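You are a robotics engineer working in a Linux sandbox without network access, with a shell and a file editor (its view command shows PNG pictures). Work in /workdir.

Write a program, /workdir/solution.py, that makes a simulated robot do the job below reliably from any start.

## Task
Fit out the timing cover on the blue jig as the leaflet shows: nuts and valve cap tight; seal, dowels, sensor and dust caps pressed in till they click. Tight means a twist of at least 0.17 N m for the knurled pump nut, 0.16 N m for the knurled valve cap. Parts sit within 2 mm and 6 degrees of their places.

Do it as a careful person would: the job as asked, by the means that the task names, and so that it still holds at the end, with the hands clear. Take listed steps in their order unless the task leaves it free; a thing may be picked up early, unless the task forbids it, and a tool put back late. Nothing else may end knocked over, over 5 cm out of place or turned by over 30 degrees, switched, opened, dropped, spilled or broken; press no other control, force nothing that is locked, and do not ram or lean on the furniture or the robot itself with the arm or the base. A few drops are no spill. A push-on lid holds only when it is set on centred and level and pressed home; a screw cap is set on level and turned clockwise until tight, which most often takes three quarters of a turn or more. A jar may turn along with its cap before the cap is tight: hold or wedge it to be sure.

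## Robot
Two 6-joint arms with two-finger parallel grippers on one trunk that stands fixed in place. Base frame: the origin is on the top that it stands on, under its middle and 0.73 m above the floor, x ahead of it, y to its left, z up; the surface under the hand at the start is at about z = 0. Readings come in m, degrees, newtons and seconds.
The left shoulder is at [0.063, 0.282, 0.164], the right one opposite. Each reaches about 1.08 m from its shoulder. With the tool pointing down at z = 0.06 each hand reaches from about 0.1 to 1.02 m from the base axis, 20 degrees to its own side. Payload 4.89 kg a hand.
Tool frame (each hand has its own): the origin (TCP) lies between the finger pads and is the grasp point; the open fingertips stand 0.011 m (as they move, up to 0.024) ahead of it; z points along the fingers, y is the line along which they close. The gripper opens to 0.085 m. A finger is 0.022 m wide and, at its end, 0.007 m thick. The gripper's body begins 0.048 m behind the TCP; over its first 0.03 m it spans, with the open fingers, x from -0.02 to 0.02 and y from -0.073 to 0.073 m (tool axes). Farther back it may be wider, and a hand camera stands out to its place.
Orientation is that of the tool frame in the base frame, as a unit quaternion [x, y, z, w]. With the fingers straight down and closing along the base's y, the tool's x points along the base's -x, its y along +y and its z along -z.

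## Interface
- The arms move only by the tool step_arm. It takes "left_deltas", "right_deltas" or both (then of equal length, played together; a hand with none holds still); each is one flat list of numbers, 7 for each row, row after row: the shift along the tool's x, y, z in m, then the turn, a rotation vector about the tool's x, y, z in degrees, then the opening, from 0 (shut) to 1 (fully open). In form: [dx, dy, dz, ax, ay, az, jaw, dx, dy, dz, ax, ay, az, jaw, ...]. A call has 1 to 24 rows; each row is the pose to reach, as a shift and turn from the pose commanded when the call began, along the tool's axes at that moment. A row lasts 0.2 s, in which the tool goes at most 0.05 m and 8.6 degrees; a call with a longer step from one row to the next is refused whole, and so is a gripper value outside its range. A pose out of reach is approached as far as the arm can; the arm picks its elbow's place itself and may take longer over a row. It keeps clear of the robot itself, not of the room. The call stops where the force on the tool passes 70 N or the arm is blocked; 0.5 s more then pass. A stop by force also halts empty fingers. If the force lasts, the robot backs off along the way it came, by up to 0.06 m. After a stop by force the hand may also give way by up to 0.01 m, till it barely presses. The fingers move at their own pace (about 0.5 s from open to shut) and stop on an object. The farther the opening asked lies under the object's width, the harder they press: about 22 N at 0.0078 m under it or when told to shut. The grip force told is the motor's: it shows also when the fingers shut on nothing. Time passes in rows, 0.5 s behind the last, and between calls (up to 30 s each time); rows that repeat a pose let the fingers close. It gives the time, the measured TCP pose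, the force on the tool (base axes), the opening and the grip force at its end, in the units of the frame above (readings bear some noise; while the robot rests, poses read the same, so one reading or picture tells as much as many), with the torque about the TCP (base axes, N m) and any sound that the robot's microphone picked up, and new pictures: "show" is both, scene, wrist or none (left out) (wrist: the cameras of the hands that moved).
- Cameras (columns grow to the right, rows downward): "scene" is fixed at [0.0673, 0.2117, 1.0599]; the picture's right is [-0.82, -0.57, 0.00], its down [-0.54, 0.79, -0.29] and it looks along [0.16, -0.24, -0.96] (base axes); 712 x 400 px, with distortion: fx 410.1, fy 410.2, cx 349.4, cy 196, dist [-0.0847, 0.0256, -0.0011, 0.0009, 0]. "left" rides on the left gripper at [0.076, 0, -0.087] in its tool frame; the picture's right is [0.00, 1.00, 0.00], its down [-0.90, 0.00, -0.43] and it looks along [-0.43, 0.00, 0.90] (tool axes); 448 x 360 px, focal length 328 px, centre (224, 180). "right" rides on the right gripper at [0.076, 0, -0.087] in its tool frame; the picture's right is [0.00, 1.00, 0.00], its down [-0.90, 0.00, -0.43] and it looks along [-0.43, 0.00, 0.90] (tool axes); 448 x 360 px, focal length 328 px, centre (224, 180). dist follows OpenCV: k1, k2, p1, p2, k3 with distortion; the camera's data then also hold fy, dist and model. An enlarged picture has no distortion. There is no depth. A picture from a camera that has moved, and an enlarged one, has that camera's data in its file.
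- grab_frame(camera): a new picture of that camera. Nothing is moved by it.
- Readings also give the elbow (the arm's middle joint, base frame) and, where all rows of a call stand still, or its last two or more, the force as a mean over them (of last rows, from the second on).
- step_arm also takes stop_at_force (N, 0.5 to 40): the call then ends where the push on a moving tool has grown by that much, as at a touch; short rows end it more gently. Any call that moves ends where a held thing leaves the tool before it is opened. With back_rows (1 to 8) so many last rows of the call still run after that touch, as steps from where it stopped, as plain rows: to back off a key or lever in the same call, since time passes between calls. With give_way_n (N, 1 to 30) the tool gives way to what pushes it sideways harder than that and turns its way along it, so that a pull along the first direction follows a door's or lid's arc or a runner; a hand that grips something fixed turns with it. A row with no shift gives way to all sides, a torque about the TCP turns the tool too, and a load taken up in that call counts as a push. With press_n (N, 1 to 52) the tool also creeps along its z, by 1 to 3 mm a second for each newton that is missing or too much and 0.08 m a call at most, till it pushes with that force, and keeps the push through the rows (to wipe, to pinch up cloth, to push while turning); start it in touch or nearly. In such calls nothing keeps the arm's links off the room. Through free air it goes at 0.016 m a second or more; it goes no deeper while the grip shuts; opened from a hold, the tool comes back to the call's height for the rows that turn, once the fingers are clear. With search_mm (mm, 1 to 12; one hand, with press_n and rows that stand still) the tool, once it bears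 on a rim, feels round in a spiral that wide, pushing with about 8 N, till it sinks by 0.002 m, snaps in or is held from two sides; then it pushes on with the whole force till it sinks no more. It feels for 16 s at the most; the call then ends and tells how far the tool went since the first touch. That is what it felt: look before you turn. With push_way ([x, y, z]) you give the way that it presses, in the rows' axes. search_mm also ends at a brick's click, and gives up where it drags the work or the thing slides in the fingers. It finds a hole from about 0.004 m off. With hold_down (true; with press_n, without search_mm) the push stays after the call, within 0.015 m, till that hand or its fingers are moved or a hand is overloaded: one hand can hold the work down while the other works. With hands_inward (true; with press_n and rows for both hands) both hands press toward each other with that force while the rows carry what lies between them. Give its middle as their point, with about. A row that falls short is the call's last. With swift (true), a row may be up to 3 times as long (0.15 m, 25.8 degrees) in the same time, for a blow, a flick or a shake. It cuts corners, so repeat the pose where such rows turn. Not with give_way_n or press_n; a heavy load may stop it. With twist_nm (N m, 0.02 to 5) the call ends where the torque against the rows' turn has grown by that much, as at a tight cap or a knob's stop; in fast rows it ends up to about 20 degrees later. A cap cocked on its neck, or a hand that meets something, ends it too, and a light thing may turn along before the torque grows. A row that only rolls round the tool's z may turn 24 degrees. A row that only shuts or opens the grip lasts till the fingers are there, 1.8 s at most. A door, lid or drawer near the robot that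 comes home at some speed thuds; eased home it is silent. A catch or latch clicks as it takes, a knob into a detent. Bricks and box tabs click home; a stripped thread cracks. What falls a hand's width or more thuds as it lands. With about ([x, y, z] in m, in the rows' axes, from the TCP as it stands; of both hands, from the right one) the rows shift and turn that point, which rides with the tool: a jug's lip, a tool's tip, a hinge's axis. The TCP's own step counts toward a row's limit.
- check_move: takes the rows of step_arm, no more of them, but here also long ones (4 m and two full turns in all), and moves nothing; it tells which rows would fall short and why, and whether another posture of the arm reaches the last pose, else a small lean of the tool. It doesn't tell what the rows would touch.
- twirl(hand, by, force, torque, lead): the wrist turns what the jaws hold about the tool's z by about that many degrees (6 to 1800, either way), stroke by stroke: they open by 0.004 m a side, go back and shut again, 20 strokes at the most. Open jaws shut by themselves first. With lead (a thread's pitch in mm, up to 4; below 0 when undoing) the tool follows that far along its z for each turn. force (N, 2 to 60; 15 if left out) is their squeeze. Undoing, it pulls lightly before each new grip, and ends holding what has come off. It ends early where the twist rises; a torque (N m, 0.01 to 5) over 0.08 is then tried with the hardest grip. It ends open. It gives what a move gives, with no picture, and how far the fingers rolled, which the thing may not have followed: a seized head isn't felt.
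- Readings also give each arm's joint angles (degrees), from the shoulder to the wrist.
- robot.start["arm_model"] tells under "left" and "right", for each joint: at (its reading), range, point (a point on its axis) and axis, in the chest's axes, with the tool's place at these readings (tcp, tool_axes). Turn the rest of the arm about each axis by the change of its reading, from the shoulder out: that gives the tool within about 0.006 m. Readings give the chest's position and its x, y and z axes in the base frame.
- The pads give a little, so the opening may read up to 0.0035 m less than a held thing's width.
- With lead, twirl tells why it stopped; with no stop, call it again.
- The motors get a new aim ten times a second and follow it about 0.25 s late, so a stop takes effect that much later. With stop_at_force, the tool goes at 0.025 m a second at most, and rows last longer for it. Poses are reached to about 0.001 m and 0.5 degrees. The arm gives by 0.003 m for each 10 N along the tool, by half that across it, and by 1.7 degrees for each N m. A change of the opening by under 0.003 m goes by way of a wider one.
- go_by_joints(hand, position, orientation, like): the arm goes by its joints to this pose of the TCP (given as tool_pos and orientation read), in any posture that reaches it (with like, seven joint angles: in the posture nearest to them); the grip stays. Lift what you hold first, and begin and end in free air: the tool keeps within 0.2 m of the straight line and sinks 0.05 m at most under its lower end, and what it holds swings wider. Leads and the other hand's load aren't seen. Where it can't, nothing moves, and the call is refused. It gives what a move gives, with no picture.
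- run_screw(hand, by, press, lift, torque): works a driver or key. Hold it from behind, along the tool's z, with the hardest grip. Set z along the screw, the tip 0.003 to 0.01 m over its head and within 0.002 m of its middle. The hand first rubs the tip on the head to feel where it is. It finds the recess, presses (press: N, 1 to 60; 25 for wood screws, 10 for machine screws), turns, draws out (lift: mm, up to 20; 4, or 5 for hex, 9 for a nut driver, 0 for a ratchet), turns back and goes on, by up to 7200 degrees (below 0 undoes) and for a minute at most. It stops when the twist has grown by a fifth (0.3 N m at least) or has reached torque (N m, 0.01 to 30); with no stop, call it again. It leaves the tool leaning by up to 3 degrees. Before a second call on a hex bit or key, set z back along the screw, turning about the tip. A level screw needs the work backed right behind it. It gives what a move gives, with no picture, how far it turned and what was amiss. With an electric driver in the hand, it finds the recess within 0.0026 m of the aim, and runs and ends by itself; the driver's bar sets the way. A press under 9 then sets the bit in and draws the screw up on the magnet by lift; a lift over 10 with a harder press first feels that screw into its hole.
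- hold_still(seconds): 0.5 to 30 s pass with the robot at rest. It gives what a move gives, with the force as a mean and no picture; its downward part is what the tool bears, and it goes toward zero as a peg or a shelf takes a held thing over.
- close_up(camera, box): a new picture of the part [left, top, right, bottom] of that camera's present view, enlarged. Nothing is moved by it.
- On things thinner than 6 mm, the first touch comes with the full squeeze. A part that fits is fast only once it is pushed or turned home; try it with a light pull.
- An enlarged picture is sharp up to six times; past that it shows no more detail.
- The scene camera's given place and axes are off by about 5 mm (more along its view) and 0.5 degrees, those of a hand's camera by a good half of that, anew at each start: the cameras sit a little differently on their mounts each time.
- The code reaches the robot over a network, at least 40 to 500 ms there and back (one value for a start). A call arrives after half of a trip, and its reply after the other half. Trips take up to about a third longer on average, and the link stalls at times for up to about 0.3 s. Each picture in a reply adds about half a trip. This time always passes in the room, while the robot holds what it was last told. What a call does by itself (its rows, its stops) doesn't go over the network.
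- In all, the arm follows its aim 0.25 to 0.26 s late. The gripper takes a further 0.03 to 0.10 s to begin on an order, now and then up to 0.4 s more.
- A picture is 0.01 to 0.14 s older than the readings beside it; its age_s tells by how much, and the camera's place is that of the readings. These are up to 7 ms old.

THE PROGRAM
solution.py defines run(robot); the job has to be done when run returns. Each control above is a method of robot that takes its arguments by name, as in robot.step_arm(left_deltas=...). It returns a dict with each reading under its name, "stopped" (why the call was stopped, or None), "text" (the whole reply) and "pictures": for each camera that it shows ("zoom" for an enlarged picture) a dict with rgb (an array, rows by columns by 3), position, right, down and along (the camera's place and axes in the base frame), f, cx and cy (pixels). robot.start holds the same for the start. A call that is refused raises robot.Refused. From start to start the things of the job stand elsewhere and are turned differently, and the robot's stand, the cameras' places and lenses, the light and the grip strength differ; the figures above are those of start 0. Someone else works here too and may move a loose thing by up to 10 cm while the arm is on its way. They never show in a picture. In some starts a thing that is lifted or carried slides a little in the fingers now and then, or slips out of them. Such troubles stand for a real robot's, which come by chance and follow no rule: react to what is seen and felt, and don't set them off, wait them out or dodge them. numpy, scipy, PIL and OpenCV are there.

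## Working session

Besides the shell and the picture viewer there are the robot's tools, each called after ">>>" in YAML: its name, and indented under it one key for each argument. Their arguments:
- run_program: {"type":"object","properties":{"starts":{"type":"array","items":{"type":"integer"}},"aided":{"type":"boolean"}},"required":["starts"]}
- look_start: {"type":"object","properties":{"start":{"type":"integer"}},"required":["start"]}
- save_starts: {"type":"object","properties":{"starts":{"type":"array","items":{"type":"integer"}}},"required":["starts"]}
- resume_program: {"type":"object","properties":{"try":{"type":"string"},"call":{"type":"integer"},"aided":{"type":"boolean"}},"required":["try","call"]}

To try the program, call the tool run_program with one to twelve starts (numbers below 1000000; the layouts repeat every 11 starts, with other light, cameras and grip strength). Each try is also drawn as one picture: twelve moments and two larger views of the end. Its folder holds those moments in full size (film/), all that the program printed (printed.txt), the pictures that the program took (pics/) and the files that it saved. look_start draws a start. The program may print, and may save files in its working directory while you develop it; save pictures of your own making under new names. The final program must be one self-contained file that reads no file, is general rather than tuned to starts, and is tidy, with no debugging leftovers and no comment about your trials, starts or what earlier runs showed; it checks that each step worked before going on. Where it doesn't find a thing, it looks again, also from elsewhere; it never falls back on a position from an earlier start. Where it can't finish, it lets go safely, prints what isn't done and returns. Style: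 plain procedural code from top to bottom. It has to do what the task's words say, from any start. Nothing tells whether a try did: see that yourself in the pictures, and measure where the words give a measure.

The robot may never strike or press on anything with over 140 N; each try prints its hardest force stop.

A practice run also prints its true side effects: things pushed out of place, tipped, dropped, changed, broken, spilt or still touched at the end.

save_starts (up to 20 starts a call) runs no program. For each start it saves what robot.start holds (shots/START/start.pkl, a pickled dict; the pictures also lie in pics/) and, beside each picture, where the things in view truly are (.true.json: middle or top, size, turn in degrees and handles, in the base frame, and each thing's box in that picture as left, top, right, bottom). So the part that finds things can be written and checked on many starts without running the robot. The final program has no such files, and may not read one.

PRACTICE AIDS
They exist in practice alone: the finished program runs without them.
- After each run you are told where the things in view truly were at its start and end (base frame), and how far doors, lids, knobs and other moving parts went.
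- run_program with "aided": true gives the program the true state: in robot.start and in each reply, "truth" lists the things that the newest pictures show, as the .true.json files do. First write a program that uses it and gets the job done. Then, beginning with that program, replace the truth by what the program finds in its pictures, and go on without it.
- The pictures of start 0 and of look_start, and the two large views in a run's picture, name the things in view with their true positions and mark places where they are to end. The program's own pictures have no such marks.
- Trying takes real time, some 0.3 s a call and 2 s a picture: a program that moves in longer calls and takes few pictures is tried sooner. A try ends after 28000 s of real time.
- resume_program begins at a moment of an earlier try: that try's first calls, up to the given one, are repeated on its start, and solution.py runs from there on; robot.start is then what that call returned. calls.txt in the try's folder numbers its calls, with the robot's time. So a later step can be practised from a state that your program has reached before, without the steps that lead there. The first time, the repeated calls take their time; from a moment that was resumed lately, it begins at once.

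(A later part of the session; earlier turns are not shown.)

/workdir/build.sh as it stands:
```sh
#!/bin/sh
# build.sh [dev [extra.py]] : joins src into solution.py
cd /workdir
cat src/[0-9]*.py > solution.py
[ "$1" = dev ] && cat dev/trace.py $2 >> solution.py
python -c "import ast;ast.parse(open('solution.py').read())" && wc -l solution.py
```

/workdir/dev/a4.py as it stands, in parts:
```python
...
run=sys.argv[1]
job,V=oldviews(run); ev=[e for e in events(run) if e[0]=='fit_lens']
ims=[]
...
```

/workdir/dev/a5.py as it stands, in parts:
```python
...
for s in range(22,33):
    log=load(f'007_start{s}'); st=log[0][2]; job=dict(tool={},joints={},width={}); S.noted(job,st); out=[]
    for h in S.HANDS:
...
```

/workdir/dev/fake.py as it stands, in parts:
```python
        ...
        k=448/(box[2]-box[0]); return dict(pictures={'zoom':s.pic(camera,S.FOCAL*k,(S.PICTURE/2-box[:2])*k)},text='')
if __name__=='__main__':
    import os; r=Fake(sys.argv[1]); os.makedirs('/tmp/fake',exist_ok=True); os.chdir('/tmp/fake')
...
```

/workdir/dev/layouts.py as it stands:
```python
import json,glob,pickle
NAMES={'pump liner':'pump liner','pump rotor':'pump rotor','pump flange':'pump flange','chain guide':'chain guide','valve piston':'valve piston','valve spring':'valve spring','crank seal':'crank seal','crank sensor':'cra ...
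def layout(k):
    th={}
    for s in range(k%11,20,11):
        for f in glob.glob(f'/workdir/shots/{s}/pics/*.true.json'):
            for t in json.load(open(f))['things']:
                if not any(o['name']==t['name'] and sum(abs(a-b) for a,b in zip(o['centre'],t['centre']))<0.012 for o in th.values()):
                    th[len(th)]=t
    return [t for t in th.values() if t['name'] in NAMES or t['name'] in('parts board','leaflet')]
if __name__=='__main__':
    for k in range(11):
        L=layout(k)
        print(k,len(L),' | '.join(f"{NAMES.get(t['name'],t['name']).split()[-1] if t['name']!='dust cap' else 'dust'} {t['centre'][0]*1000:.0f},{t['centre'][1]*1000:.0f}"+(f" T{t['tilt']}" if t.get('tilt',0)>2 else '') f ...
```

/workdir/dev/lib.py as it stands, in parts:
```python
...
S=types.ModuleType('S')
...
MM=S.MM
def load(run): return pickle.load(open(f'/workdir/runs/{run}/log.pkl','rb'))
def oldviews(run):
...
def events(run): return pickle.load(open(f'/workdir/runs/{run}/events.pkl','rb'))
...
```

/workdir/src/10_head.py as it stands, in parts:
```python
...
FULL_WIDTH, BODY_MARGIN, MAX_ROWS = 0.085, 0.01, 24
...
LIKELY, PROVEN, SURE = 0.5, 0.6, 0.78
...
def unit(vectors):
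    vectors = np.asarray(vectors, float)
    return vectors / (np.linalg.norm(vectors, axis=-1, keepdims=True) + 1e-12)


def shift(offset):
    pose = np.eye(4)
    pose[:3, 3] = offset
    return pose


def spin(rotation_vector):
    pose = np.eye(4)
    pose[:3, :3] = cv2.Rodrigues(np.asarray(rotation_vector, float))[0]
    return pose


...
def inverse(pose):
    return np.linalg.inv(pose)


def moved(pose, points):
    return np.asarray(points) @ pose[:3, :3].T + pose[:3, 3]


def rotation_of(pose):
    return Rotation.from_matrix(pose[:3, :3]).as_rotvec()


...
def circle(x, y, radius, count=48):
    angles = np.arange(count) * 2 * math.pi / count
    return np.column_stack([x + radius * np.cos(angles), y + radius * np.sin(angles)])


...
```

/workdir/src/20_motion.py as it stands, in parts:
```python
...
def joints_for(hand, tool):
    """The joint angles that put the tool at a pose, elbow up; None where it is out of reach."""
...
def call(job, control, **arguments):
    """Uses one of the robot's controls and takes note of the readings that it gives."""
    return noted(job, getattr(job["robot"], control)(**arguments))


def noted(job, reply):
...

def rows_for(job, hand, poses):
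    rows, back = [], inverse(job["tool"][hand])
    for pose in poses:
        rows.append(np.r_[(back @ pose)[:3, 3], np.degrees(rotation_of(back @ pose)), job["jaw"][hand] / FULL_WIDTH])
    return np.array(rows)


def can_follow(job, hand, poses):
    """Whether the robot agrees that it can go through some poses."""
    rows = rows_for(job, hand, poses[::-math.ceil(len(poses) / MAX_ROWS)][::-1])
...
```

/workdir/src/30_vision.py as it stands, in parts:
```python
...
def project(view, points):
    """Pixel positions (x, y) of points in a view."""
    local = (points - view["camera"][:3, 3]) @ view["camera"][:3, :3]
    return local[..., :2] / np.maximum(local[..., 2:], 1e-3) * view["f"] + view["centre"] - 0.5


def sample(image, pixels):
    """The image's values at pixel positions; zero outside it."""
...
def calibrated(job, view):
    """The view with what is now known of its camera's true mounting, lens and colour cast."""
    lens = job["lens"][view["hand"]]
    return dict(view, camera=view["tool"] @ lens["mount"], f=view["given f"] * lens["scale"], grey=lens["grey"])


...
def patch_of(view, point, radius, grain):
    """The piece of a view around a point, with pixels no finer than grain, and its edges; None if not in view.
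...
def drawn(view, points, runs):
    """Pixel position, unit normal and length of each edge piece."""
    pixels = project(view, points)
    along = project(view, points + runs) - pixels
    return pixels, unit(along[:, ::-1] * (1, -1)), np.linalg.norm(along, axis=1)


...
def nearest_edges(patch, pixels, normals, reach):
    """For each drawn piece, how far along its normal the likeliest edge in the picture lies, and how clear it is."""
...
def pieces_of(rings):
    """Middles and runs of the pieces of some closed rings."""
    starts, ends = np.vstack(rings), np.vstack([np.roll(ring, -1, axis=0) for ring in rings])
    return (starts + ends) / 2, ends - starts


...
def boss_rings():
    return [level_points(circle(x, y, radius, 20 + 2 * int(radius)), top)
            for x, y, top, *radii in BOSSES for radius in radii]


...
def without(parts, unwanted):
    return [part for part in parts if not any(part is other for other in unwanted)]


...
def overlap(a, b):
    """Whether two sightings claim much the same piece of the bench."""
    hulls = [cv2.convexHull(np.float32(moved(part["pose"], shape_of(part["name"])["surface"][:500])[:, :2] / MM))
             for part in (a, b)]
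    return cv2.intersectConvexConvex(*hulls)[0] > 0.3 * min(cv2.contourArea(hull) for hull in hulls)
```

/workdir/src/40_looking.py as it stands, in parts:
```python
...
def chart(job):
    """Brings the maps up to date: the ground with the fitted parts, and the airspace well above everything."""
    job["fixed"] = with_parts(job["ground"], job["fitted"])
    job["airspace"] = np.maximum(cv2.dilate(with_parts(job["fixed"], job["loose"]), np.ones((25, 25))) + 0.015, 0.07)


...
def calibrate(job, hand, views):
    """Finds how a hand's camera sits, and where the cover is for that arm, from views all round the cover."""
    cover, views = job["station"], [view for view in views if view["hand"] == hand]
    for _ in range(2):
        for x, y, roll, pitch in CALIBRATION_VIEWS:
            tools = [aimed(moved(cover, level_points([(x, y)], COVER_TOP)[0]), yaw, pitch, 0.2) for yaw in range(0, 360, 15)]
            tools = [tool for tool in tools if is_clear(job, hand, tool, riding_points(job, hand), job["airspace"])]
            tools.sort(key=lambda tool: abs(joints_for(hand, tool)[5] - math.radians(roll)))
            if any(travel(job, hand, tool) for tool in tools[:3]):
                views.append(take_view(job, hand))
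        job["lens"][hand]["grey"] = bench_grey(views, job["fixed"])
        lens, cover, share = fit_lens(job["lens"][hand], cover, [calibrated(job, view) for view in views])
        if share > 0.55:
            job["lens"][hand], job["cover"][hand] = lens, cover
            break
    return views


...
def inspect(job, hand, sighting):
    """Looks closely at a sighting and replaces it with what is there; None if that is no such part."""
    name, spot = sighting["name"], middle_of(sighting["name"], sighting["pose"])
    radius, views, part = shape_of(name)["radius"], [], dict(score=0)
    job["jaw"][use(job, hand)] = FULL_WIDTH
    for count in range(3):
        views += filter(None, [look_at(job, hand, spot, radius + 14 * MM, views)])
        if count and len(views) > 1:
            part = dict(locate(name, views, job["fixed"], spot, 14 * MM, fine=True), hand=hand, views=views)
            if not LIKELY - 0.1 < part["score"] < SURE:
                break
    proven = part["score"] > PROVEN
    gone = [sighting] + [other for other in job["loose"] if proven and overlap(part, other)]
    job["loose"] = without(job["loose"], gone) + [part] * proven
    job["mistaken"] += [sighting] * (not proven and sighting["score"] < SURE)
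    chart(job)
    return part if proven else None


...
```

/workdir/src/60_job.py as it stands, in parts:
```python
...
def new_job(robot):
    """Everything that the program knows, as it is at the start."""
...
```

```bash
cd /workdir/dev && rm a6.py && cat > a6.py <<'E'
from lib import *
from scipy.optimize import least_squares
np.set_printoptions(precision=2,suppress=True,linewidth=220)
rings=S.boss_rings(); ids=np.concatenate([np.full(len(r),k) for k,r in enumerate(rings)]); pts,runs=S.pieces_of(rings)
cen=np.array([r.mean(0) for r in rings]); rad=S.unit(pts-cen[ids])
DATA=[]
for s in range(22,33):
    run=f'007_start{s}'
    job,V=oldviews(run); ev=[e for e in events(run) if e[0]=='fit_lens']
    for e in {e[4][2][0]['hand']:e for e in ev}.values():
        hand=e[4][2][0]['hand']; lens,cover,share=e[5]; job['lens'][hand]=lens; P=S.moved(cover,pts); obs=[]
        for v in V:
            if v['hand']!=hand or v['zoom']: continue
            v=S.calibrated(job,v); p=S.patch_of(v,S.moved(cover,S.Z*.04),.4,.3*MM)
            if p is None: continue
            shown=S.sample(p['open'],S.project(p,P))>.99
            if shown.sum()<100: continue
            px,nr,ln=S.drawn(p,P,runs@cover[:3,:3].T); m,cl=S.nearest_edges(p,px,nr,2.5); k=shown&(cl>.7)
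            obs.append((v['tool'],np.flatnonzero(k),(px+nr*m[:,None]-p['centre']+.5)[k],nr[k],np.sqrt(np.minimum(ln,4)/4)[k]))
        DATA.append((s,hand,lens,cover,obs))
pickle.dump(DATA,open('/tmp/cal.pkl','wb'))
def res(x,lens,cover,obs,pts=pts):
    C=cover@S.shift(x[:3]*MM)@S.spin(np.radians(x[3:6])); M=lens['mount']@S.shift(x[6:9]*MM)@S.spin(np.radians(x[9:12])); out=[]
    for T,k,px,nr,w in obs:
        L=S.moved(S.inverse(T@M)@C,pts[k]); u=L[:,:2]/L[:,2:]; u=u*(1+x[13]*.01*(u**2).sum(1,keepdims=True))
        q=u*327.7*(1+x[12]*.01)*(1,1+x[16]*.01)+x[14:16]
        out.append((((q-px)*nr).sum(1)+x[17]*np.where(ids[k]%2,1,-1))*w)
    return np.concatenate(out)
if __name__=='__main__':
  for s,hand,lens,cover,obs in DATA[:8]:
    line=f'{s} {hand}'
    for free in (list(range(13)),list(range(13))+[17],list(range(18))):
        def f(y): x=np.zeros(18); x[free]=y; return np.r_[res(x,lens,cover,obs),y*.1]
        r=least_squares(f,np.zeros(len(free)),loss='soft_l1',f_scale=.5); line+=' %.3f'%np.sqrt((r.fun**2).mean())
    print(line,r.x)
E
python a6.py
```

```text
22 right 0.470 0.436 0.434 [-0.1   0.04 -0.23 -0.    0.1   0.01  0.18  0.07 -0.29  0.05  0.06 -0.02 -0.21  0.3   0.63 -0.19 -0.    0.25]
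22 left 0.783 0.637 0.627 [ 0.11 -0.17 -0.81  0.07  0.2  -0.13  0.82 -0.75  1.31  0.34 -0.15  0.03 -0.67  0.63  0.7  -2.35  0.51  0.67]
23 left 0.594 0.523 0.520 [-0.12 -0.08 -0.33 -0.06  0.05 -0.02 -0.05 -0.12 -0.08  0.   -0.    0.02 -0.39  0.31 -0.09 -0.09 -0.12  0.45]
24 right 0.555 0.474 0.473 [-0.12 -0.07 -0.41 -0.06  0.11 -0.01 -0.22 -0.02  0.09  0.03 -0.02 -0.    0.02  0.05 -0.39 -0.07  0.05  0.45]
24 left 0.694 0.618 0.611 [-0.14 -0.05 -0.87 -0.02  0.07  0.02 -0.18 -0.97  2.01  0.2  -0.07 -0.02 -0.99  0.61 -0.67 -2.32  0.14  0.43]
25 right 0.510 0.458 0.457 [-0.05 -0.01 -0.49 -0.02  0.09 -0.01 -0.06 -0.12  0.29  0.07  0.    0.01 -0.2   0.31 -0.07 -0.41 -0.01  0.35]
25 left 0.661 0.558 0.554 [ 0.17 -0.08 -1.97  0.09  0.06 -0.13  0.26 -1.32  2.26  0.05  0.04  0.09 -0.71  0.48  0.89 -1.12  0.13  0.5 ]
26 right 0.459 0.425 0.424 [-0.08  0.01 -0.18 -0.01  0.03  0.01  0.04  0.1  -0.07 -0.02 -0.04 -0.02 -0.13  0.18 -0.17  0.26 -0.08  0.25]
```

```bash
cd /workdir/dev && cat > a7.py <<'E'
from lib import *
from scipy.optimize import least_squares
np.set_printoptions(precision=2,suppress=True,linewidth=220)
rings=S.boss_rings(); ids=np.concatenate([np.full(len(r),k) for k,r in enumerate(rings)]); pts,runs=S.pieces_of(rings)
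cen=np.array([r.mean(0) for r in rings]); rad=S.unit(pts-cen[ids])
def gather(power,starts):
  DATA=[]
  for s in starts:
    run=f'007_start{s}'
    job,V=oldviews(run); ev=[e for e in events(run) if e[0]=='fit_lens']
    for e in {e[4][2][0]['hand']:e for e in ev}.values():
        hand=e[4][2][0]['hand']; lens,cover,share=e[5]; job['lens'][hand]=lens; P=S.moved(cover,pts); obs=[]
        for v in V:
            if v['hand']!=hand or v['zoom']: continue
            v=S.calibrated(job,v); p=S.patch_of(v,S.moved(cover,S.Z*.04),.4,.3*MM)
            if p is None: continue
            tones=cv2.GaussianBlur((p['rgb']/v['grey']+.05)**power,(0,0),.6); dx,dy=(cv2.Scharr(tones,-1,*o,scale=1/32) for o in((1,0),(0,1)))
            p['edges']=np.dstack([(dx*dx-dy*dy).sum(2),2*(dx*dy).sum(2)])
            shown=S.sample(p['open'],S.project(p,P))>.99
            if shown.sum()<100: continue
            px,nr,ln=S.drawn(p,P,runs@cover[:3,:3].T); m,cl=S.nearest_edges(p,px,nr,2.5); k=shown&(cl>.7)
            obs.append((v['tool'],np.flatnonzero(k),(px+nr*m[:,None]-p['centre']+.5)[k],nr[k],np.sqrt(np.minimum(ln,4)/4)[k]))
        DATA.append((s,hand,lens,cover,obs))
  return DATA
def res(x,lens,cover,obs,pts=pts):
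    C=cover@S.shift(x[:3]*MM)@S.spin(np.radians(x[3:6])); M=lens['mount']@S.shift(x[6:9]*MM)@S.spin(np.radians(x[9:12])); out=[]
    for T,k,px,nr,w in obs:
        L=S.moved(S.inverse(T@M)@C,pts[k]); u=L[:,:2]/L[:,2:]; u=u*(1+x[13]*.01*(u**2).sum(1,keepdims=True))
        q=u*327.7*(1+x[12]*.01)*(1,1+x[16]*.01)+x[14:16]
        out.append((((q-px)*nr).sum(1)+x[17]*np.where(ids[k]%2,1,-1))*w)
    return np.concatenate(out)
if __name__=='__main__':
 for power in (.5,1,1.5,2.2):
  line=f'{power}'
  for s,hand,lens,cover,obs in gather(power,(22,24,25)):
    free=list(range(13))+[17]
    def f(y): x=np.zeros(18); x[free]=y; return np.r_[res(x,lens,cover,obs),y*.1]
    r=least_squares(f,np.zeros(len(free)),loss='soft_l1',f_scale=.5); line+=' | %.3f b%.2f z%.2f'%(np.median(abs(r.fun)),r.x[-1],r.x[2]+cover[2,3]*1000)
  print(line)
E
python a7.py
```

```text
0.5 | 0.204 b0.25 z-0.33 | 0.370 b0.67 z-1.81 | 0.246 b0.45 z-0.45 | 0.321 b0.43 z-1.15 | 0.226 b0.35 z-0.55 | 0.298 b0.51 z-2.35
1 | 0.192 b0.20 z-0.32 | 0.355 b0.53 z-1.86 | 0.226 b0.34 z-0.48 | 0.293 b0.31 z-1.12 | 0.202 b0.26 z-0.56 | 0.285 b0.39 z-2.28
1.5 | 0.186 b0.16 z-0.31 | 0.356 b0.41 z-1.89 | 0.211 b0.24 z-0.48 | 0.278 b0.19 z-1.07 | 0.184 b0.18 z-0.57 | 0.268 b0.29 z-2.27
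2.2 | 0.180 b0.11 z-0.30 | 0.352 b0.25 z-1.96 | 0.204 b0.12 z-0.49 | 0.269 b0.06 z-1.08 | 0.177 b0.08 z-0.56 | 0.261 b0.17 z-2.19
```

```bash
cd /workdir/dev && cat > a8.py <<'E'
from lib import *
np.set_printoptions(precision=2,suppress=True,linewidth=200)
log=load(sys.argv[1]); job=dict(tool={},joints={},width={})
def tp(p):
    C=np.eye(4); C[:3]=np.column_stack([p['right'],p['down'],p['along'],p['position']])
    return S.shift(C[:3,3])@S.spin(S.rotation_of(C))@S.inverse(S.MOUNT)
cmd={h:tp(log[0][2]['pictures'][h]) for h in S.HANDS}
d=lambda a,b:np.r_[(a-b)[:3,3]*1000,np.degrees(S.rotation_of(a@S.inverse(b)))]
for i,(n,k,r,_) in enumerate(log):
    S.noted(job,r)
    if n=='step_arm':
        hand='left' if 'left_deltas' in k else 'right'
        row=np.array(k[hand+'_deltas']).reshape(-1,7)[-1]
        cmd[hand]=cmd[hand]@S.shift(row[:3])@S.spin(np.radians(row[3:6]))
    elif n in('grab_frame','close_up') and i<101:
        T=tp(list(r['pictures'].values())[0]); hand=k['camera']
        print(i,hand[0],'pic-cmd',d(T,cmd[hand]),' read-pic',d(job['tool'][hand],T))
E
python a8.py 007_start22
```

```text
5 r pic-cmd [ 0.31  0.91 -1.34 -0.01 -0.07  0.02]  read-pic [ 0.8  -0.25 -0.18 -0.02 -0.12  0.01]
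9 r pic-cmd [ 0.85 -0.7  -0.18  0.13  0.07 -0.14]  read-pic [ 0.79 -0.21 -0.2  -0.1  -0.12  0.09]
12 r pic-cmd [ 1.28 -0.11  1.48  0.01 -0.05 -0.07]  read-pic [ 0.82 -0.2  -0.05  0.08 -0.04  0.01]
15 r pic-cmd [0.37 0.16 0.38 0.03 0.1  0.03]  read-pic [ 0.92 -0.5   0.01 -0.06 -0.05 -0.06]
18 r pic-cmd [-1.29  0.2  -0.03  0.06 -0.07  0.07]  read-pic [ 0.72 -0.55 -0.05 -0.02 -0.16  0.03]
21 r pic-cmd [-1.34  0.29  0.99  0.22  0.11  0.13]  read-pic [ 1.05 -0.23 -0.46 -0.04 -0.12  0.04]
24 r pic-cmd [ 0.42  1.81 -0.18 -0.07  0.32  0.06]  read-pic [ 1.1  -0.2  -0.11 -0.05 -0.03  0.01]
27 r pic-cmd [ 1.64 -1.5  -0.23 -0.07 -0.05  0.22]  read-pic [ 0.88 -0.43 -0.37 -0.1  -0.06  0.05]
30 r pic-cmd [ 0.35 -0.17  0.57  0.09 -0.04 -0.2 ]  read-pic [ 1.   -0.18 -0.03 -0.06 -0.14 -0.04]
33 r pic-cmd [-0.62  1.33  0.03  0.11  0.   -0.03]  read-pic [ 0.8  -0.16 -0.22  0.02 -0.12  0.06]
36 r pic-cmd [ 0.11 -1.45 -0.56 -0.19  0.19 -0.01]  read-pic [ 1.04  0.19 -0.13 -0.13 -0.06 -0.01]
39 r pic-cmd [ 0.75  0.16 -0.8  -0.16  0.13  0.07]  read-pic [ 1.21 -0.24 -0.46  0.04 -0.02  0.  ]
42 r pic-cmd [-1.15 -0.45 -1.07  0.13  0.11 -0.07]  read-pic [ 1.22 -0.34 -0.28 -0.01 -0.16  0.05]
45 r pic-cmd [ 0.81 -1.09 -0.45 -0.13 -0.04 -0.02]  read-pic [ 0.9  -0.1  -0.15  0.   -0.21  0.05]
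61 r pic-cmd [ 0.51 -0.71 -0.05  0.17  0.16  0.07]  read-pic [ 0.93 -0.37 -0.36 -0.03 -0.09  0.1 ]
64 r pic-cmd [ 0.71  0.07  0.2   0.19 -0.01  0.07]  read-pic [ 0.96 -0.03  0.   -0.02 -0.08 -0.  ]
67 r pic-cmd [-1.85 -1.91 -0.8   0.04  0.15  0.06]  read-pic [ 1.02  0.31 -0.23  0.01 -0.08  0.01]
70 r pic-cmd [ 0.32 -0.42  0.15 -0.22 -0.04 -0.2 ]  read-pic [ 1.06 -0.12 -0.16  0.05 -0.14  0.1 ]
76 l pic-cmd [ 0.58 -0.48 -0.3   0.11  0.13 -0.11]  read-pic [-0.82  0.35  0.61 -0.01 -0.02  0.01]
79 l pic-cmd [ 0.14 -1.29 -2.22  0.07  0.14  0.21]  read-pic [-0.52  0.42  0.37 -0.02 -0.03  0.01]
82 l pic-cmd [ 1.16 -1.78  0.63 -0.06 -0.02  0.04]  read-pic [-0.4  -0.13  0.46 -0.03 -0.08  0.12]
85 l pic-cmd [ 0.16 -0.12  1.95  0.14 -0.14  0.1 ]  read-pic [-0.27  0.31  0.72  0.02 -0.05  0.06]
88 l pic-cmd [ 2.34  2.18 -0.73 -0.06  0.07  0.23]  read-pic [-0.25  0.04  0.54 -0.14 -0.05 -0.03]
91 l pic-cmd [-0.52  0.8   1.52 -0.14  0.05  0.02]  read-pic [-0.42  0.21  0.21 -0.03 -0.16 -0.01]
94 l pic-cmd [-0.54  1.33 -0.47  0.19  0.12  0.13]  read-pic [-0.09  0.27  0.3  -0.06 -0.06 -0.04]
97 l pic-cmd [-1.67  1.43 -1.56  0.01  0.18  0.21]  read-pic [-0.31  0.35  0.05 -0.06 -0.14 -0.  ]
100 l pic-cmd [ 1.45 -1.64 -0.41  0.03  0.08 -0.28]  read-pic [-0.04  0.68  0.37 -0.25 -0.13  0.08]
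```

```bash
cd /workdir/dev && cat > a9.py <<'E'
from lib import *
np.set_printoptions(precision=2,suppress=True,linewidth=200)
def tp(p):
    C=np.eye(4); C[:3]=np.column_stack([p['right'],p['down'],p['along'],p['position']])
    return S.shift(C[:3,3])@S.spin(S.rotation_of(C))@S.inverse(S.MOUNT)
for run in sys.argv[1:]:
  log=load(run); job=dict(tool={},joints={},width={}); print(run)
  cmd={h:tp(log[0][2]['pictures'][h]) for h in S.HANDS}; m=0
  for i,(n,k,r,_) in enumerate(log):
    S.noted(job,r)
    if n=='step_arm':
        hand='left' if 'left_deltas' in k else 'right'
        rows=np.array(k[hand+'_deltas']).reshape(-1,7)
        P=[cmd[hand]]+[cmd[hand]@S.shift(row[:3])@S.spin(np.radians(row[3:6])) for row in rows]
        cmd[hand]=P[-1]
        if hand=='left' and m<3: print('  right reading',last,r['right_tool_pos']); m+=1
        if hand=='right': last=r['right_tool_pos']
    elif n in('grab_frame','close_up') and 20<i<70:
        T=tp(list(r['pictures'].values())[0]); hand=k['camera']; J=lambda T:np.degrees(S.joints_for(hand,T))
        print(i,hand[0],'joint err',J(T)-J(cmd[hand]),' last move',J(P[-1])-J(P[-4]))
E
python a9.py 007_start22 007_start26
```

```text
007_start22Traceback (most recent call last):
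  File "/workdir/dev/a9.py", line 16, in <module>
    if hand=='left' and m<3: print('  right reading',last,r['right_tool_pos']); m+=1
                                                     ^^^^
NameError: name 'last' is not defined. Did you mean: 'list'?
```

```bash
cd /workdir/dev && sed -i "s/; m=0/; m=0; last=None/; s/if hand=='left' and m<3/if hand=='left' and last and m<3/" a9.py && python a9.py 007_start22 007_start26
```

```text
007_start22
21 r joint err [-0.04 -0.24 -0.07 -0.31 -0.23 -0.19]  last move [ 3.55 -0.14 -0.08 -0.69  0.3  -7.08]
24 r joint err [ 0.26  0.4  -0.36 -0.32  0.03  0.2 ]  last move [-3.49  6.95 -0.46 16.5   3.57 -3.93]
27 r joint err [-0.14  0.26 -0.1   0.28 -0.08 -0.36]  last move [-13.34   2.37  -1.55   0.74   0.26   1.16]
30 r joint err [-0.    0.15 -0.17 -0.16 -0.06  0.22]  last move [-5.05 -3.81  1.28 -4.18  1.56  6.44]
33 r joint err [ 0.27  0.08 -0.01  0.16 -0.19  0.26]  last move [16.16  1.1  -1.39 -4.71 -5.17 24.1 ]
36 r joint err [-0.13  0.    0.02 -0.24  0.03 -0.13]  last move [ 3.79 12.   -5.96 12.13  4.42 18.83]
39 r joint err [ 0.12  0.21 -0.14 -0.03  0.18  0.04]  last move [0.02 1.83 4.57 6.41 0.   0.02]
42 r joint err [-0.18  0.1   0.08  0.03  0.07 -0.11]  last move [-5.41 -2.85  2.25 -1.05 -0.18  6.34]
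45 r joint err [-0.2  -0.03  0.02 -0.1   0.1  -0.21]  last move [ 9.9  -1.17  0.83  0.99 -1.96 -3.13]
61 r joint err [-0.42 -0.07 -0.   -0.29 -0.27 -0.46]  last move [ -0.94   0.56   0.84   1.3    0.28 -13.91]
64 r joint err [-0.15  0.   -0.02  0.05 -0.17 -0.22]  last move [ 0.39  2.93 -2.52 -1.06  2.39 12.82]
67 r joint err [-0.06 -0.28  0.4   0.08 -0.15 -0.11]  last move [ 7.36  3.67 -1.93  3.6   3.55 10.73]
  right reading [0.2605, -0.772, 0.3629] [0.2606, -0.7719, 0.3629]
  right reading [0.2605, -0.772, 0.3629] [0.2605, -0.7719, 0.3629]
  right reading [0.2605, -0.772, 0.3629] [0.2605, -0.7719, 0.3629]
007_start26
21 r joint err [-0.32 -0.15 -0.04 -0.2   0.   -0.35]  last move [ 3.76 -0.16 -0.07 -0.73  0.29 -7.53]
24 r joint err [-0.32 -0.1   0.3   0.25 -0.29 -0.51]  last move [-3.38  6.8  -0.41 16.36  3.54 -3.71]
27 r joint err [-0.35 -0.38  0.3  -0.01 -0.26 -0.36]  last move [-13.27   2.38  -1.65   0.59   0.45   1.26]
30 r joint err [-0.53 -0.28 -0.03 -0.07 -0.25 -0.63]  last move [-4.96 -3.68  1.28 -4.06  1.5   6.51]
33 r joint err [-0.49  0.21  0.05  0.01  0.09 -0.27]  last move [16.58  0.97 -1.43 -5.13 -5.37 24.93]
36 r joint err [-0.04 -0.11  0.32  0.33  0.03 -0.01]  last move [ 4.1  11.81 -5.94 12.07  4.41 18.99]
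39 r joint err [-0.12 -0.03  0.12  0.17  0.01 -0.11]  last move [-0.01  1.78  4.62  6.4  -0.   -0.01]
42 r joint err [0.37 0.12 0.03 0.26 0.12 0.28]  last move [-5.39 -2.87  2.27 -1.02 -0.2   6.36]
45 r joint err [ 0.32 -0.06  0.22  0.4   0.12  0.19]  last move [ 9.89 -1.15  0.84  1.05 -1.96 -3.12]
48 r joint err [ 0.04 -0.06  0.28  0.12  0.13  0.02]  last move [  0.85  16.67 -13.71  -1.99   6.6   15.75]
51 r joint err [0.13 0.1  0.08 0.03 0.02 0.25]  last move [ 3.56 -5.17  3.65 -0.95  0.28 -8.63]Traceback (most recent call last):
  File "/workdir/dev/a9.py", line 20, in <module>
    print(i,hand[0],'joint err',J(T)-J(cmd[hand]),' last move',J(P[-1])-J(P[-4]))
                                                                          ~^^^^
IndexError: list index out of range
```

```bash
cd /workdir && python - <<'E'
import re
p='src/20_motion.py'; s=open(p).read()
s=s.replace('''def rows_for(job, hand, poses):
    rows, back = [], inverse(job["tool"][hand])
    for pose in poses:
        rows.append(np.r_[(back @ pose)[:3, 3], np.degrees(rotation_of(back @ pose)), job["jaw"][hand] / FULL_WIDTH])
    return np.array(rows)
''','''def rows_for(job, hand, poses):
    """The rows that lead through some poses, with turns that run on past half a circle."""
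    rows, back, twist = [], inverse(job["tool"][hand]), np.zeros(3)
    for pose in poses:
        short = np.degrees(rotation_of(back @ pose))
        twist = min(short, short - 360 * unit(short), key=functools.partial(distance, twist))
        rows.append(np.r_[(back @ pose)[:3, 3], twist, job["jaw"][hand] / FULL_WIDTH])
    return np.array(rows)
''')
open(p,'w').write(s)
p='src/40_looking.py'; s=open(p).read()
s=s.replace('''    proven = part["score"] > PROVEN
    gone = [sighting] + [other for other in job["loose"] if proven and overlap(part, other)]
    job["loose"] = without(job["loose"], gone) + [part] * proven
    job["mistaken"] += [sighting] * (not proven and sighting["score"] < SURE)
    chart(job)
    return part if proven else None
''','''    job["loose"] = without(job["loose"], [sighting])
    if part["score"] > PROVEN:
        job["loose"] = [other for other in job["loose"] if not overlap(part, other)] + [part]
    elif sighting["score"] < SURE:
        job["mistaken"].append(sighting)
    chart(job)
    return part if part["score"] > PROVEN else None
''').replace("if share > 0.55:","if share > 0.4:")
open(p,'w').write(s)
E
cat > dev/x1.py <<'E'
def _dev(robot):
    job=new_job(robot); h='right'
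    def go(rows,**k): return call(job,'step_arm',right_deltas=[float(v) for r in rows for v in r],**k)
    for d in (0,0,0,.001,-.001,.001,-.001,.004,-.004,.004,-.004,.012,-.012,.012,-.012,.04,-.04,.04,-.04): go([[0,0,d,0,0,0,1]])
    for d in (.04,-.04,.04,-.04): go([[0,0,d*k/20,0,0,0,1] for k in range(1,21)])
    for d in (.04,-.04,.04,-.04): go([[0,0,d,0,0,0,1]],stop_at_force=5)
    for d in (.01,)*8+(-.01,)*8: go([[0,0,d,0,0,0,1]])
    for d in (.0,)*3: go([[0,0,d,0,0,0,1]]*20)
    for d in (.01,)*6+(-.01,)*6: go([[d,0,0,0,0,0,1]])
    for d in (20,20,20,-20,-20,-20): go([[0,0,0,0,0,d,1]])
    for w in (.5,.2,0,1): go([[0,0,0,0,0,0,w]])
E
./build.sh dev dev/x1.py
```

```text
1537 solution.py
```

>>> run_program:
  starts: [22]
  aided: true

```text
start 22: the program ran to its end; ended at 89 s after 68 calls; force stops 0; side effects: none; picture: runs/008_start22/film.png
truly, at the start (base frame, m): pump liner middle [0.235, -0.294, 0.021], turned 52.0 degrees; pump rotor middle [0.179, -0.532, 0.022], turned 105.0 degrees; pump flange middle [0.144, -0.171, 0.016], turned 105.0 degrees; chain guide middle [0.434, 0.159, 0.022], turned -77.0 degrees; valve piston middle [0.233, -0.519, 0.021], turned 3.0 degrees; valve spring middle [0.272, -0.55, 0.014], turned -29.0 degrees; crank seal middle [0.401, 0.274, 0.03], turned 96.0 degrees; crank sensor middle [0.206, 0.338, 0.022], turned -134.0 degrees; knurled valve cap middle [0.313, -0.398, 0.028], turned -18.0 degrees; knurled pump nut middle [0.495, -0.401, 0.013], turned 103.0 degrees; knurled pump nut middle [0.452, -0.256, 0.025], turned 64.0 degrees; leaflet middle [0.637, -0.11, 0.133], turned -90.0 degrees; parts board middle [0.338, -0.42, 0.008], turned -90.0 degrees
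truly, at the end (base frame, m): pump liner middle [0.235, -0.294, 0.021], turned 52.0 degrees; pump rotor middle [0.179, -0.532, 0.022], turned 105.0 degrees; pump flange middle [0.144, -0.171, 0.016], turned 105.0 degrees; chain guide middle [0.434, 0.159, 0.022], turned -77.0 degrees; valve piston middle [0.233, -0.519, 0.021], turned 3.0 degrees; valve spring middle [0.272, -0.55, 0.014], turned -29.0 degrees; crank seal middle [0.401, 0.274, 0.03], turned 96.0 degrees; crank sensor middle [0.206, 0.338, 0.022], turned -134.0 degrees; knurled valve cap middle [0.313, -0.398, 0.028], turned -18.0 degrees; knurled pump nut middle [0.495, -0.401, 0.013], turned 103.0 degrees; knurled pump nut middle [0.452, -0.256, 0.025], turned 64.0 degrees; leaflet middle [0.637, -0.11, 0.133], turned -90.0 degrees; parts board middle [0.338, -0.42, 0.008], turned -90.0 degrees
```

```bash
cd /workdir/dev && cat > a10.py <<'E'
from lib import *
np.set_printoptions(precision=2,suppress=True,linewidth=200)
log=load(sys.argv[1]); job=dict(tool={},joints={},width={}); S.noted(job,log[0][2]); cmd=job['tool']['right']; t=0
d=lambda a,b:np.r_[(a-b)[:3,3]*1000,np.degrees(S.rotation_of(a@S.inverse(b)))]
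for i,(n,k,r,_) in enumerate(log[1:]):
    S.noted(job,r); rows=np.array(k['right_deltas']).reshape(-1,7); row=rows[-1]
    cmd=cmd@S.shift(row[:3])@S.spin(np.radians(row[3:6]))
    print(len(rows),row[[0,2]]*1000,row[5],'f' if 'stop_at_force' in k else '',np.round(d(job['tool']['right'],cmd)[:3],1),'%.1f'%(r['t']-t),end=' || ' if i%2==0 else '\n'); t=r['t']
E
python a10.py 008_start22
```

```text
1 [0. 0.] 0.0  [0. 0. 0.] 0.8 || 1 [0. 0.] 0.0  [0. 0. 0.] 0.8
1 [0. 0.] 0.0  [0. 0. 0.] 0.8 || 1 [0. 1.] 0.0  [-0.1 -0.3 -0.1] 0.8
1 [ 0. -1.] 0.0  [-0.1 -0.2 -0.1] 0.8 || 1 [0. 1.] 0.0  [ 0.1 -0.2 -0.2] 0.8
1 [ 0. -1.] 0.0  [-0.2 -0.2 -0.2] 0.8 || 1 [0. 4.] 0.0  [-0.1 -0.1  0.9] 0.8
1 [ 0. -4.] 0.0  [-0.1 -0.1 -0.2] 0.9 || 1 [0. 4.] 0.0  [ 1.  -0.3  0.1] 0.8
1 [ 0. -4.] 0.0  [ 0.3 -0.2  0.2] 0.8 || 1 [ 0. 12.] 0.0  [-0.7 -0.6  0.7] 0.8
1 [  0. -12.] 0.0  [-0.3 -0.9  0.7] 0.8 || 1 [ 0. 12.] 0.0  [-0.1 -0.9 -0.1] 0.8
1 [  0. -12.] 0.0  [ 0.1 -0.2  0.9] 0.8 || 1 [ 0. 40.] 0.0  [ 0.5 -1.3  0.2] 0.8
1 [  0. -40.] 0.0  [-0.9 -2.5  1.1] 0.8 || 1 [ 0. 40.] 0.0  [-0.7 -3.3  0.1] 0.8
1 [  0. -40.] 0.0  [ 0.4 -2.3  1. ] 0.8 || 20 [ 0. 40.] 0.0  [-0.4 -0.2 -0.1] 4.6
20 [  0. -40.] 0.0  [ 0.1 -0.5 -0.3] 4.7 || 20 [ 0. 40.] 0.0  [ 0.1 -0.5 -0.1] 4.6
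20 [  0. -40.] 0.0  [-0.3 -0.2 -0.1] 4.6 || 1 [ 0. 40.] 0.0 f [ 1.5 -0.5  0.5] 2.2
1 [  0. -40.] 0.0 f [ 0.5 -0.2  1.2] 2.2 || 1 [ 0. 40.] 0.0 f [0.1 0.7 1.9] 2.5
1 [  0. -40.] 0.0 f [-0.1  0.   1. ] 2.2 || 1 [ 0. 10.] 0.0  [-0.4 -0.7  0.5] 0.8
1 [ 0. 10.] 0.0  [ 0.7 -0.5  1. ] 0.8 || 1 [ 0. 10.] 0.0  [ 0.7 -0.7  0.1] 0.8
1 [ 0. 10.] 0.0  [ 0.9  0.2 -0.7] 0.8 || 1 [ 0. 10.] 0.0  [ 0.8  0.2 -0.2] 0.8
1 [ 0. 10.] 0.0  [0.1 0.7 0. ] 0.8 || 1 [ 0. 10.] 0.0  [0.1 0.8 0.3] 0.8
1 [ 0. 10.] 0.0  [0.5 1.8 1.3] 0.8 || 1 [  0. -10.] 0.0  [0.1 1.  0.1] 0.8
1 [  0. -10.] 0.0  [ 0.3  0.9 -0.2] 0.8 || 1 [  0. -10.] 0.0  [1.2 0.9 0.5] 0.9
1 [  0. -10.] 0.0  [-0.2 -0.1  0. ] 0.8 || 1 [  0. -10.] 0.0  [-0.2 -0.1  0.7] 0.9
1 [  0. -10.] 0.0  [0.6 0.  0.5] 0.8 || 1 [  0. -10.] 0.0  [-0.4  0.2  0.9] 0.8
1 [  0. -10.] 0.0  [0.2 0.3 0.3] 0.8 || 20 [0. 0.] 0.0  [0.2 0.3 0.2] 4.6
20 [0. 0.] 0.0  [0.2 0.3 0.2] 4.6 || 20 [0. 0.] 0.0  [0.2 0.3 0.2] 4.6
1 [10.  0.] 0.0  [ 0.4 -0.3  0. ] 0.8 || 1 [10.  0.] 0.0  [-0.3 -0.5 -0.1] 0.8
1 [10.  0.] 0.0  [ 0.4 -0.2 -0.8] 0.7 || 1 [10.  0.] 0.0  [ 0.3 -0.7  0.3] 0.8
1 [10.  0.] 0.0  [-0.5 -0.6  0.3] 0.9 || 1 [10.  0.] 0.0  [-0.4  0.2  1. ] 0.8
1 [-10.   0.] 0.0  [-0.6 -1.4  0.8] 0.7 || 1 [-10.   0.] 0.0  [-0.5 -0.9 -0.2] 0.8
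1 [-10.   0.] 0.0  [ 0.6 -0.9  0.5] 0.8 || 1 [-10.   0.] 0.0  [ 0.5 -0.4  0.8] 0.9
1 [-10.   0.] 0.0  [ 0.3 -0.5  0.1] 0.8 || 1 [-10.   0.] 0.0  [ 0.4 -0.3 -0.3] 0.7
1 [0. 0.] 20.0  [ 0.5 -0.2  0.9] 0.8 || 1 [0. 0.] 20.0  [ 0.4 -0.2  0.6] 1.0
1 [0. 0.] 20.0  [0.3 0.  0.1] 0.8 || 1 [0. 0.] -20.0  [0.3 0.  0. ] 0.9
1 [0. 0.] -20.0  [ 0.2  0.  -0.1] 0.8 || 1 [0. 0.] -20.0  [0.2 0.1 0.3] 0.8
1 [0. 0.] 0.0  [0.2 0.1 0.5] 1.2 || 1 [0. 0.] 0.0  [0.2 0.1 0.4] 1.0
1 [0. 0.] 0.0  [0.2 0.1 0.4] 1.2 || 1 [0. 0.] 0.0  [0.2 0.2 0.3] 1.4
```

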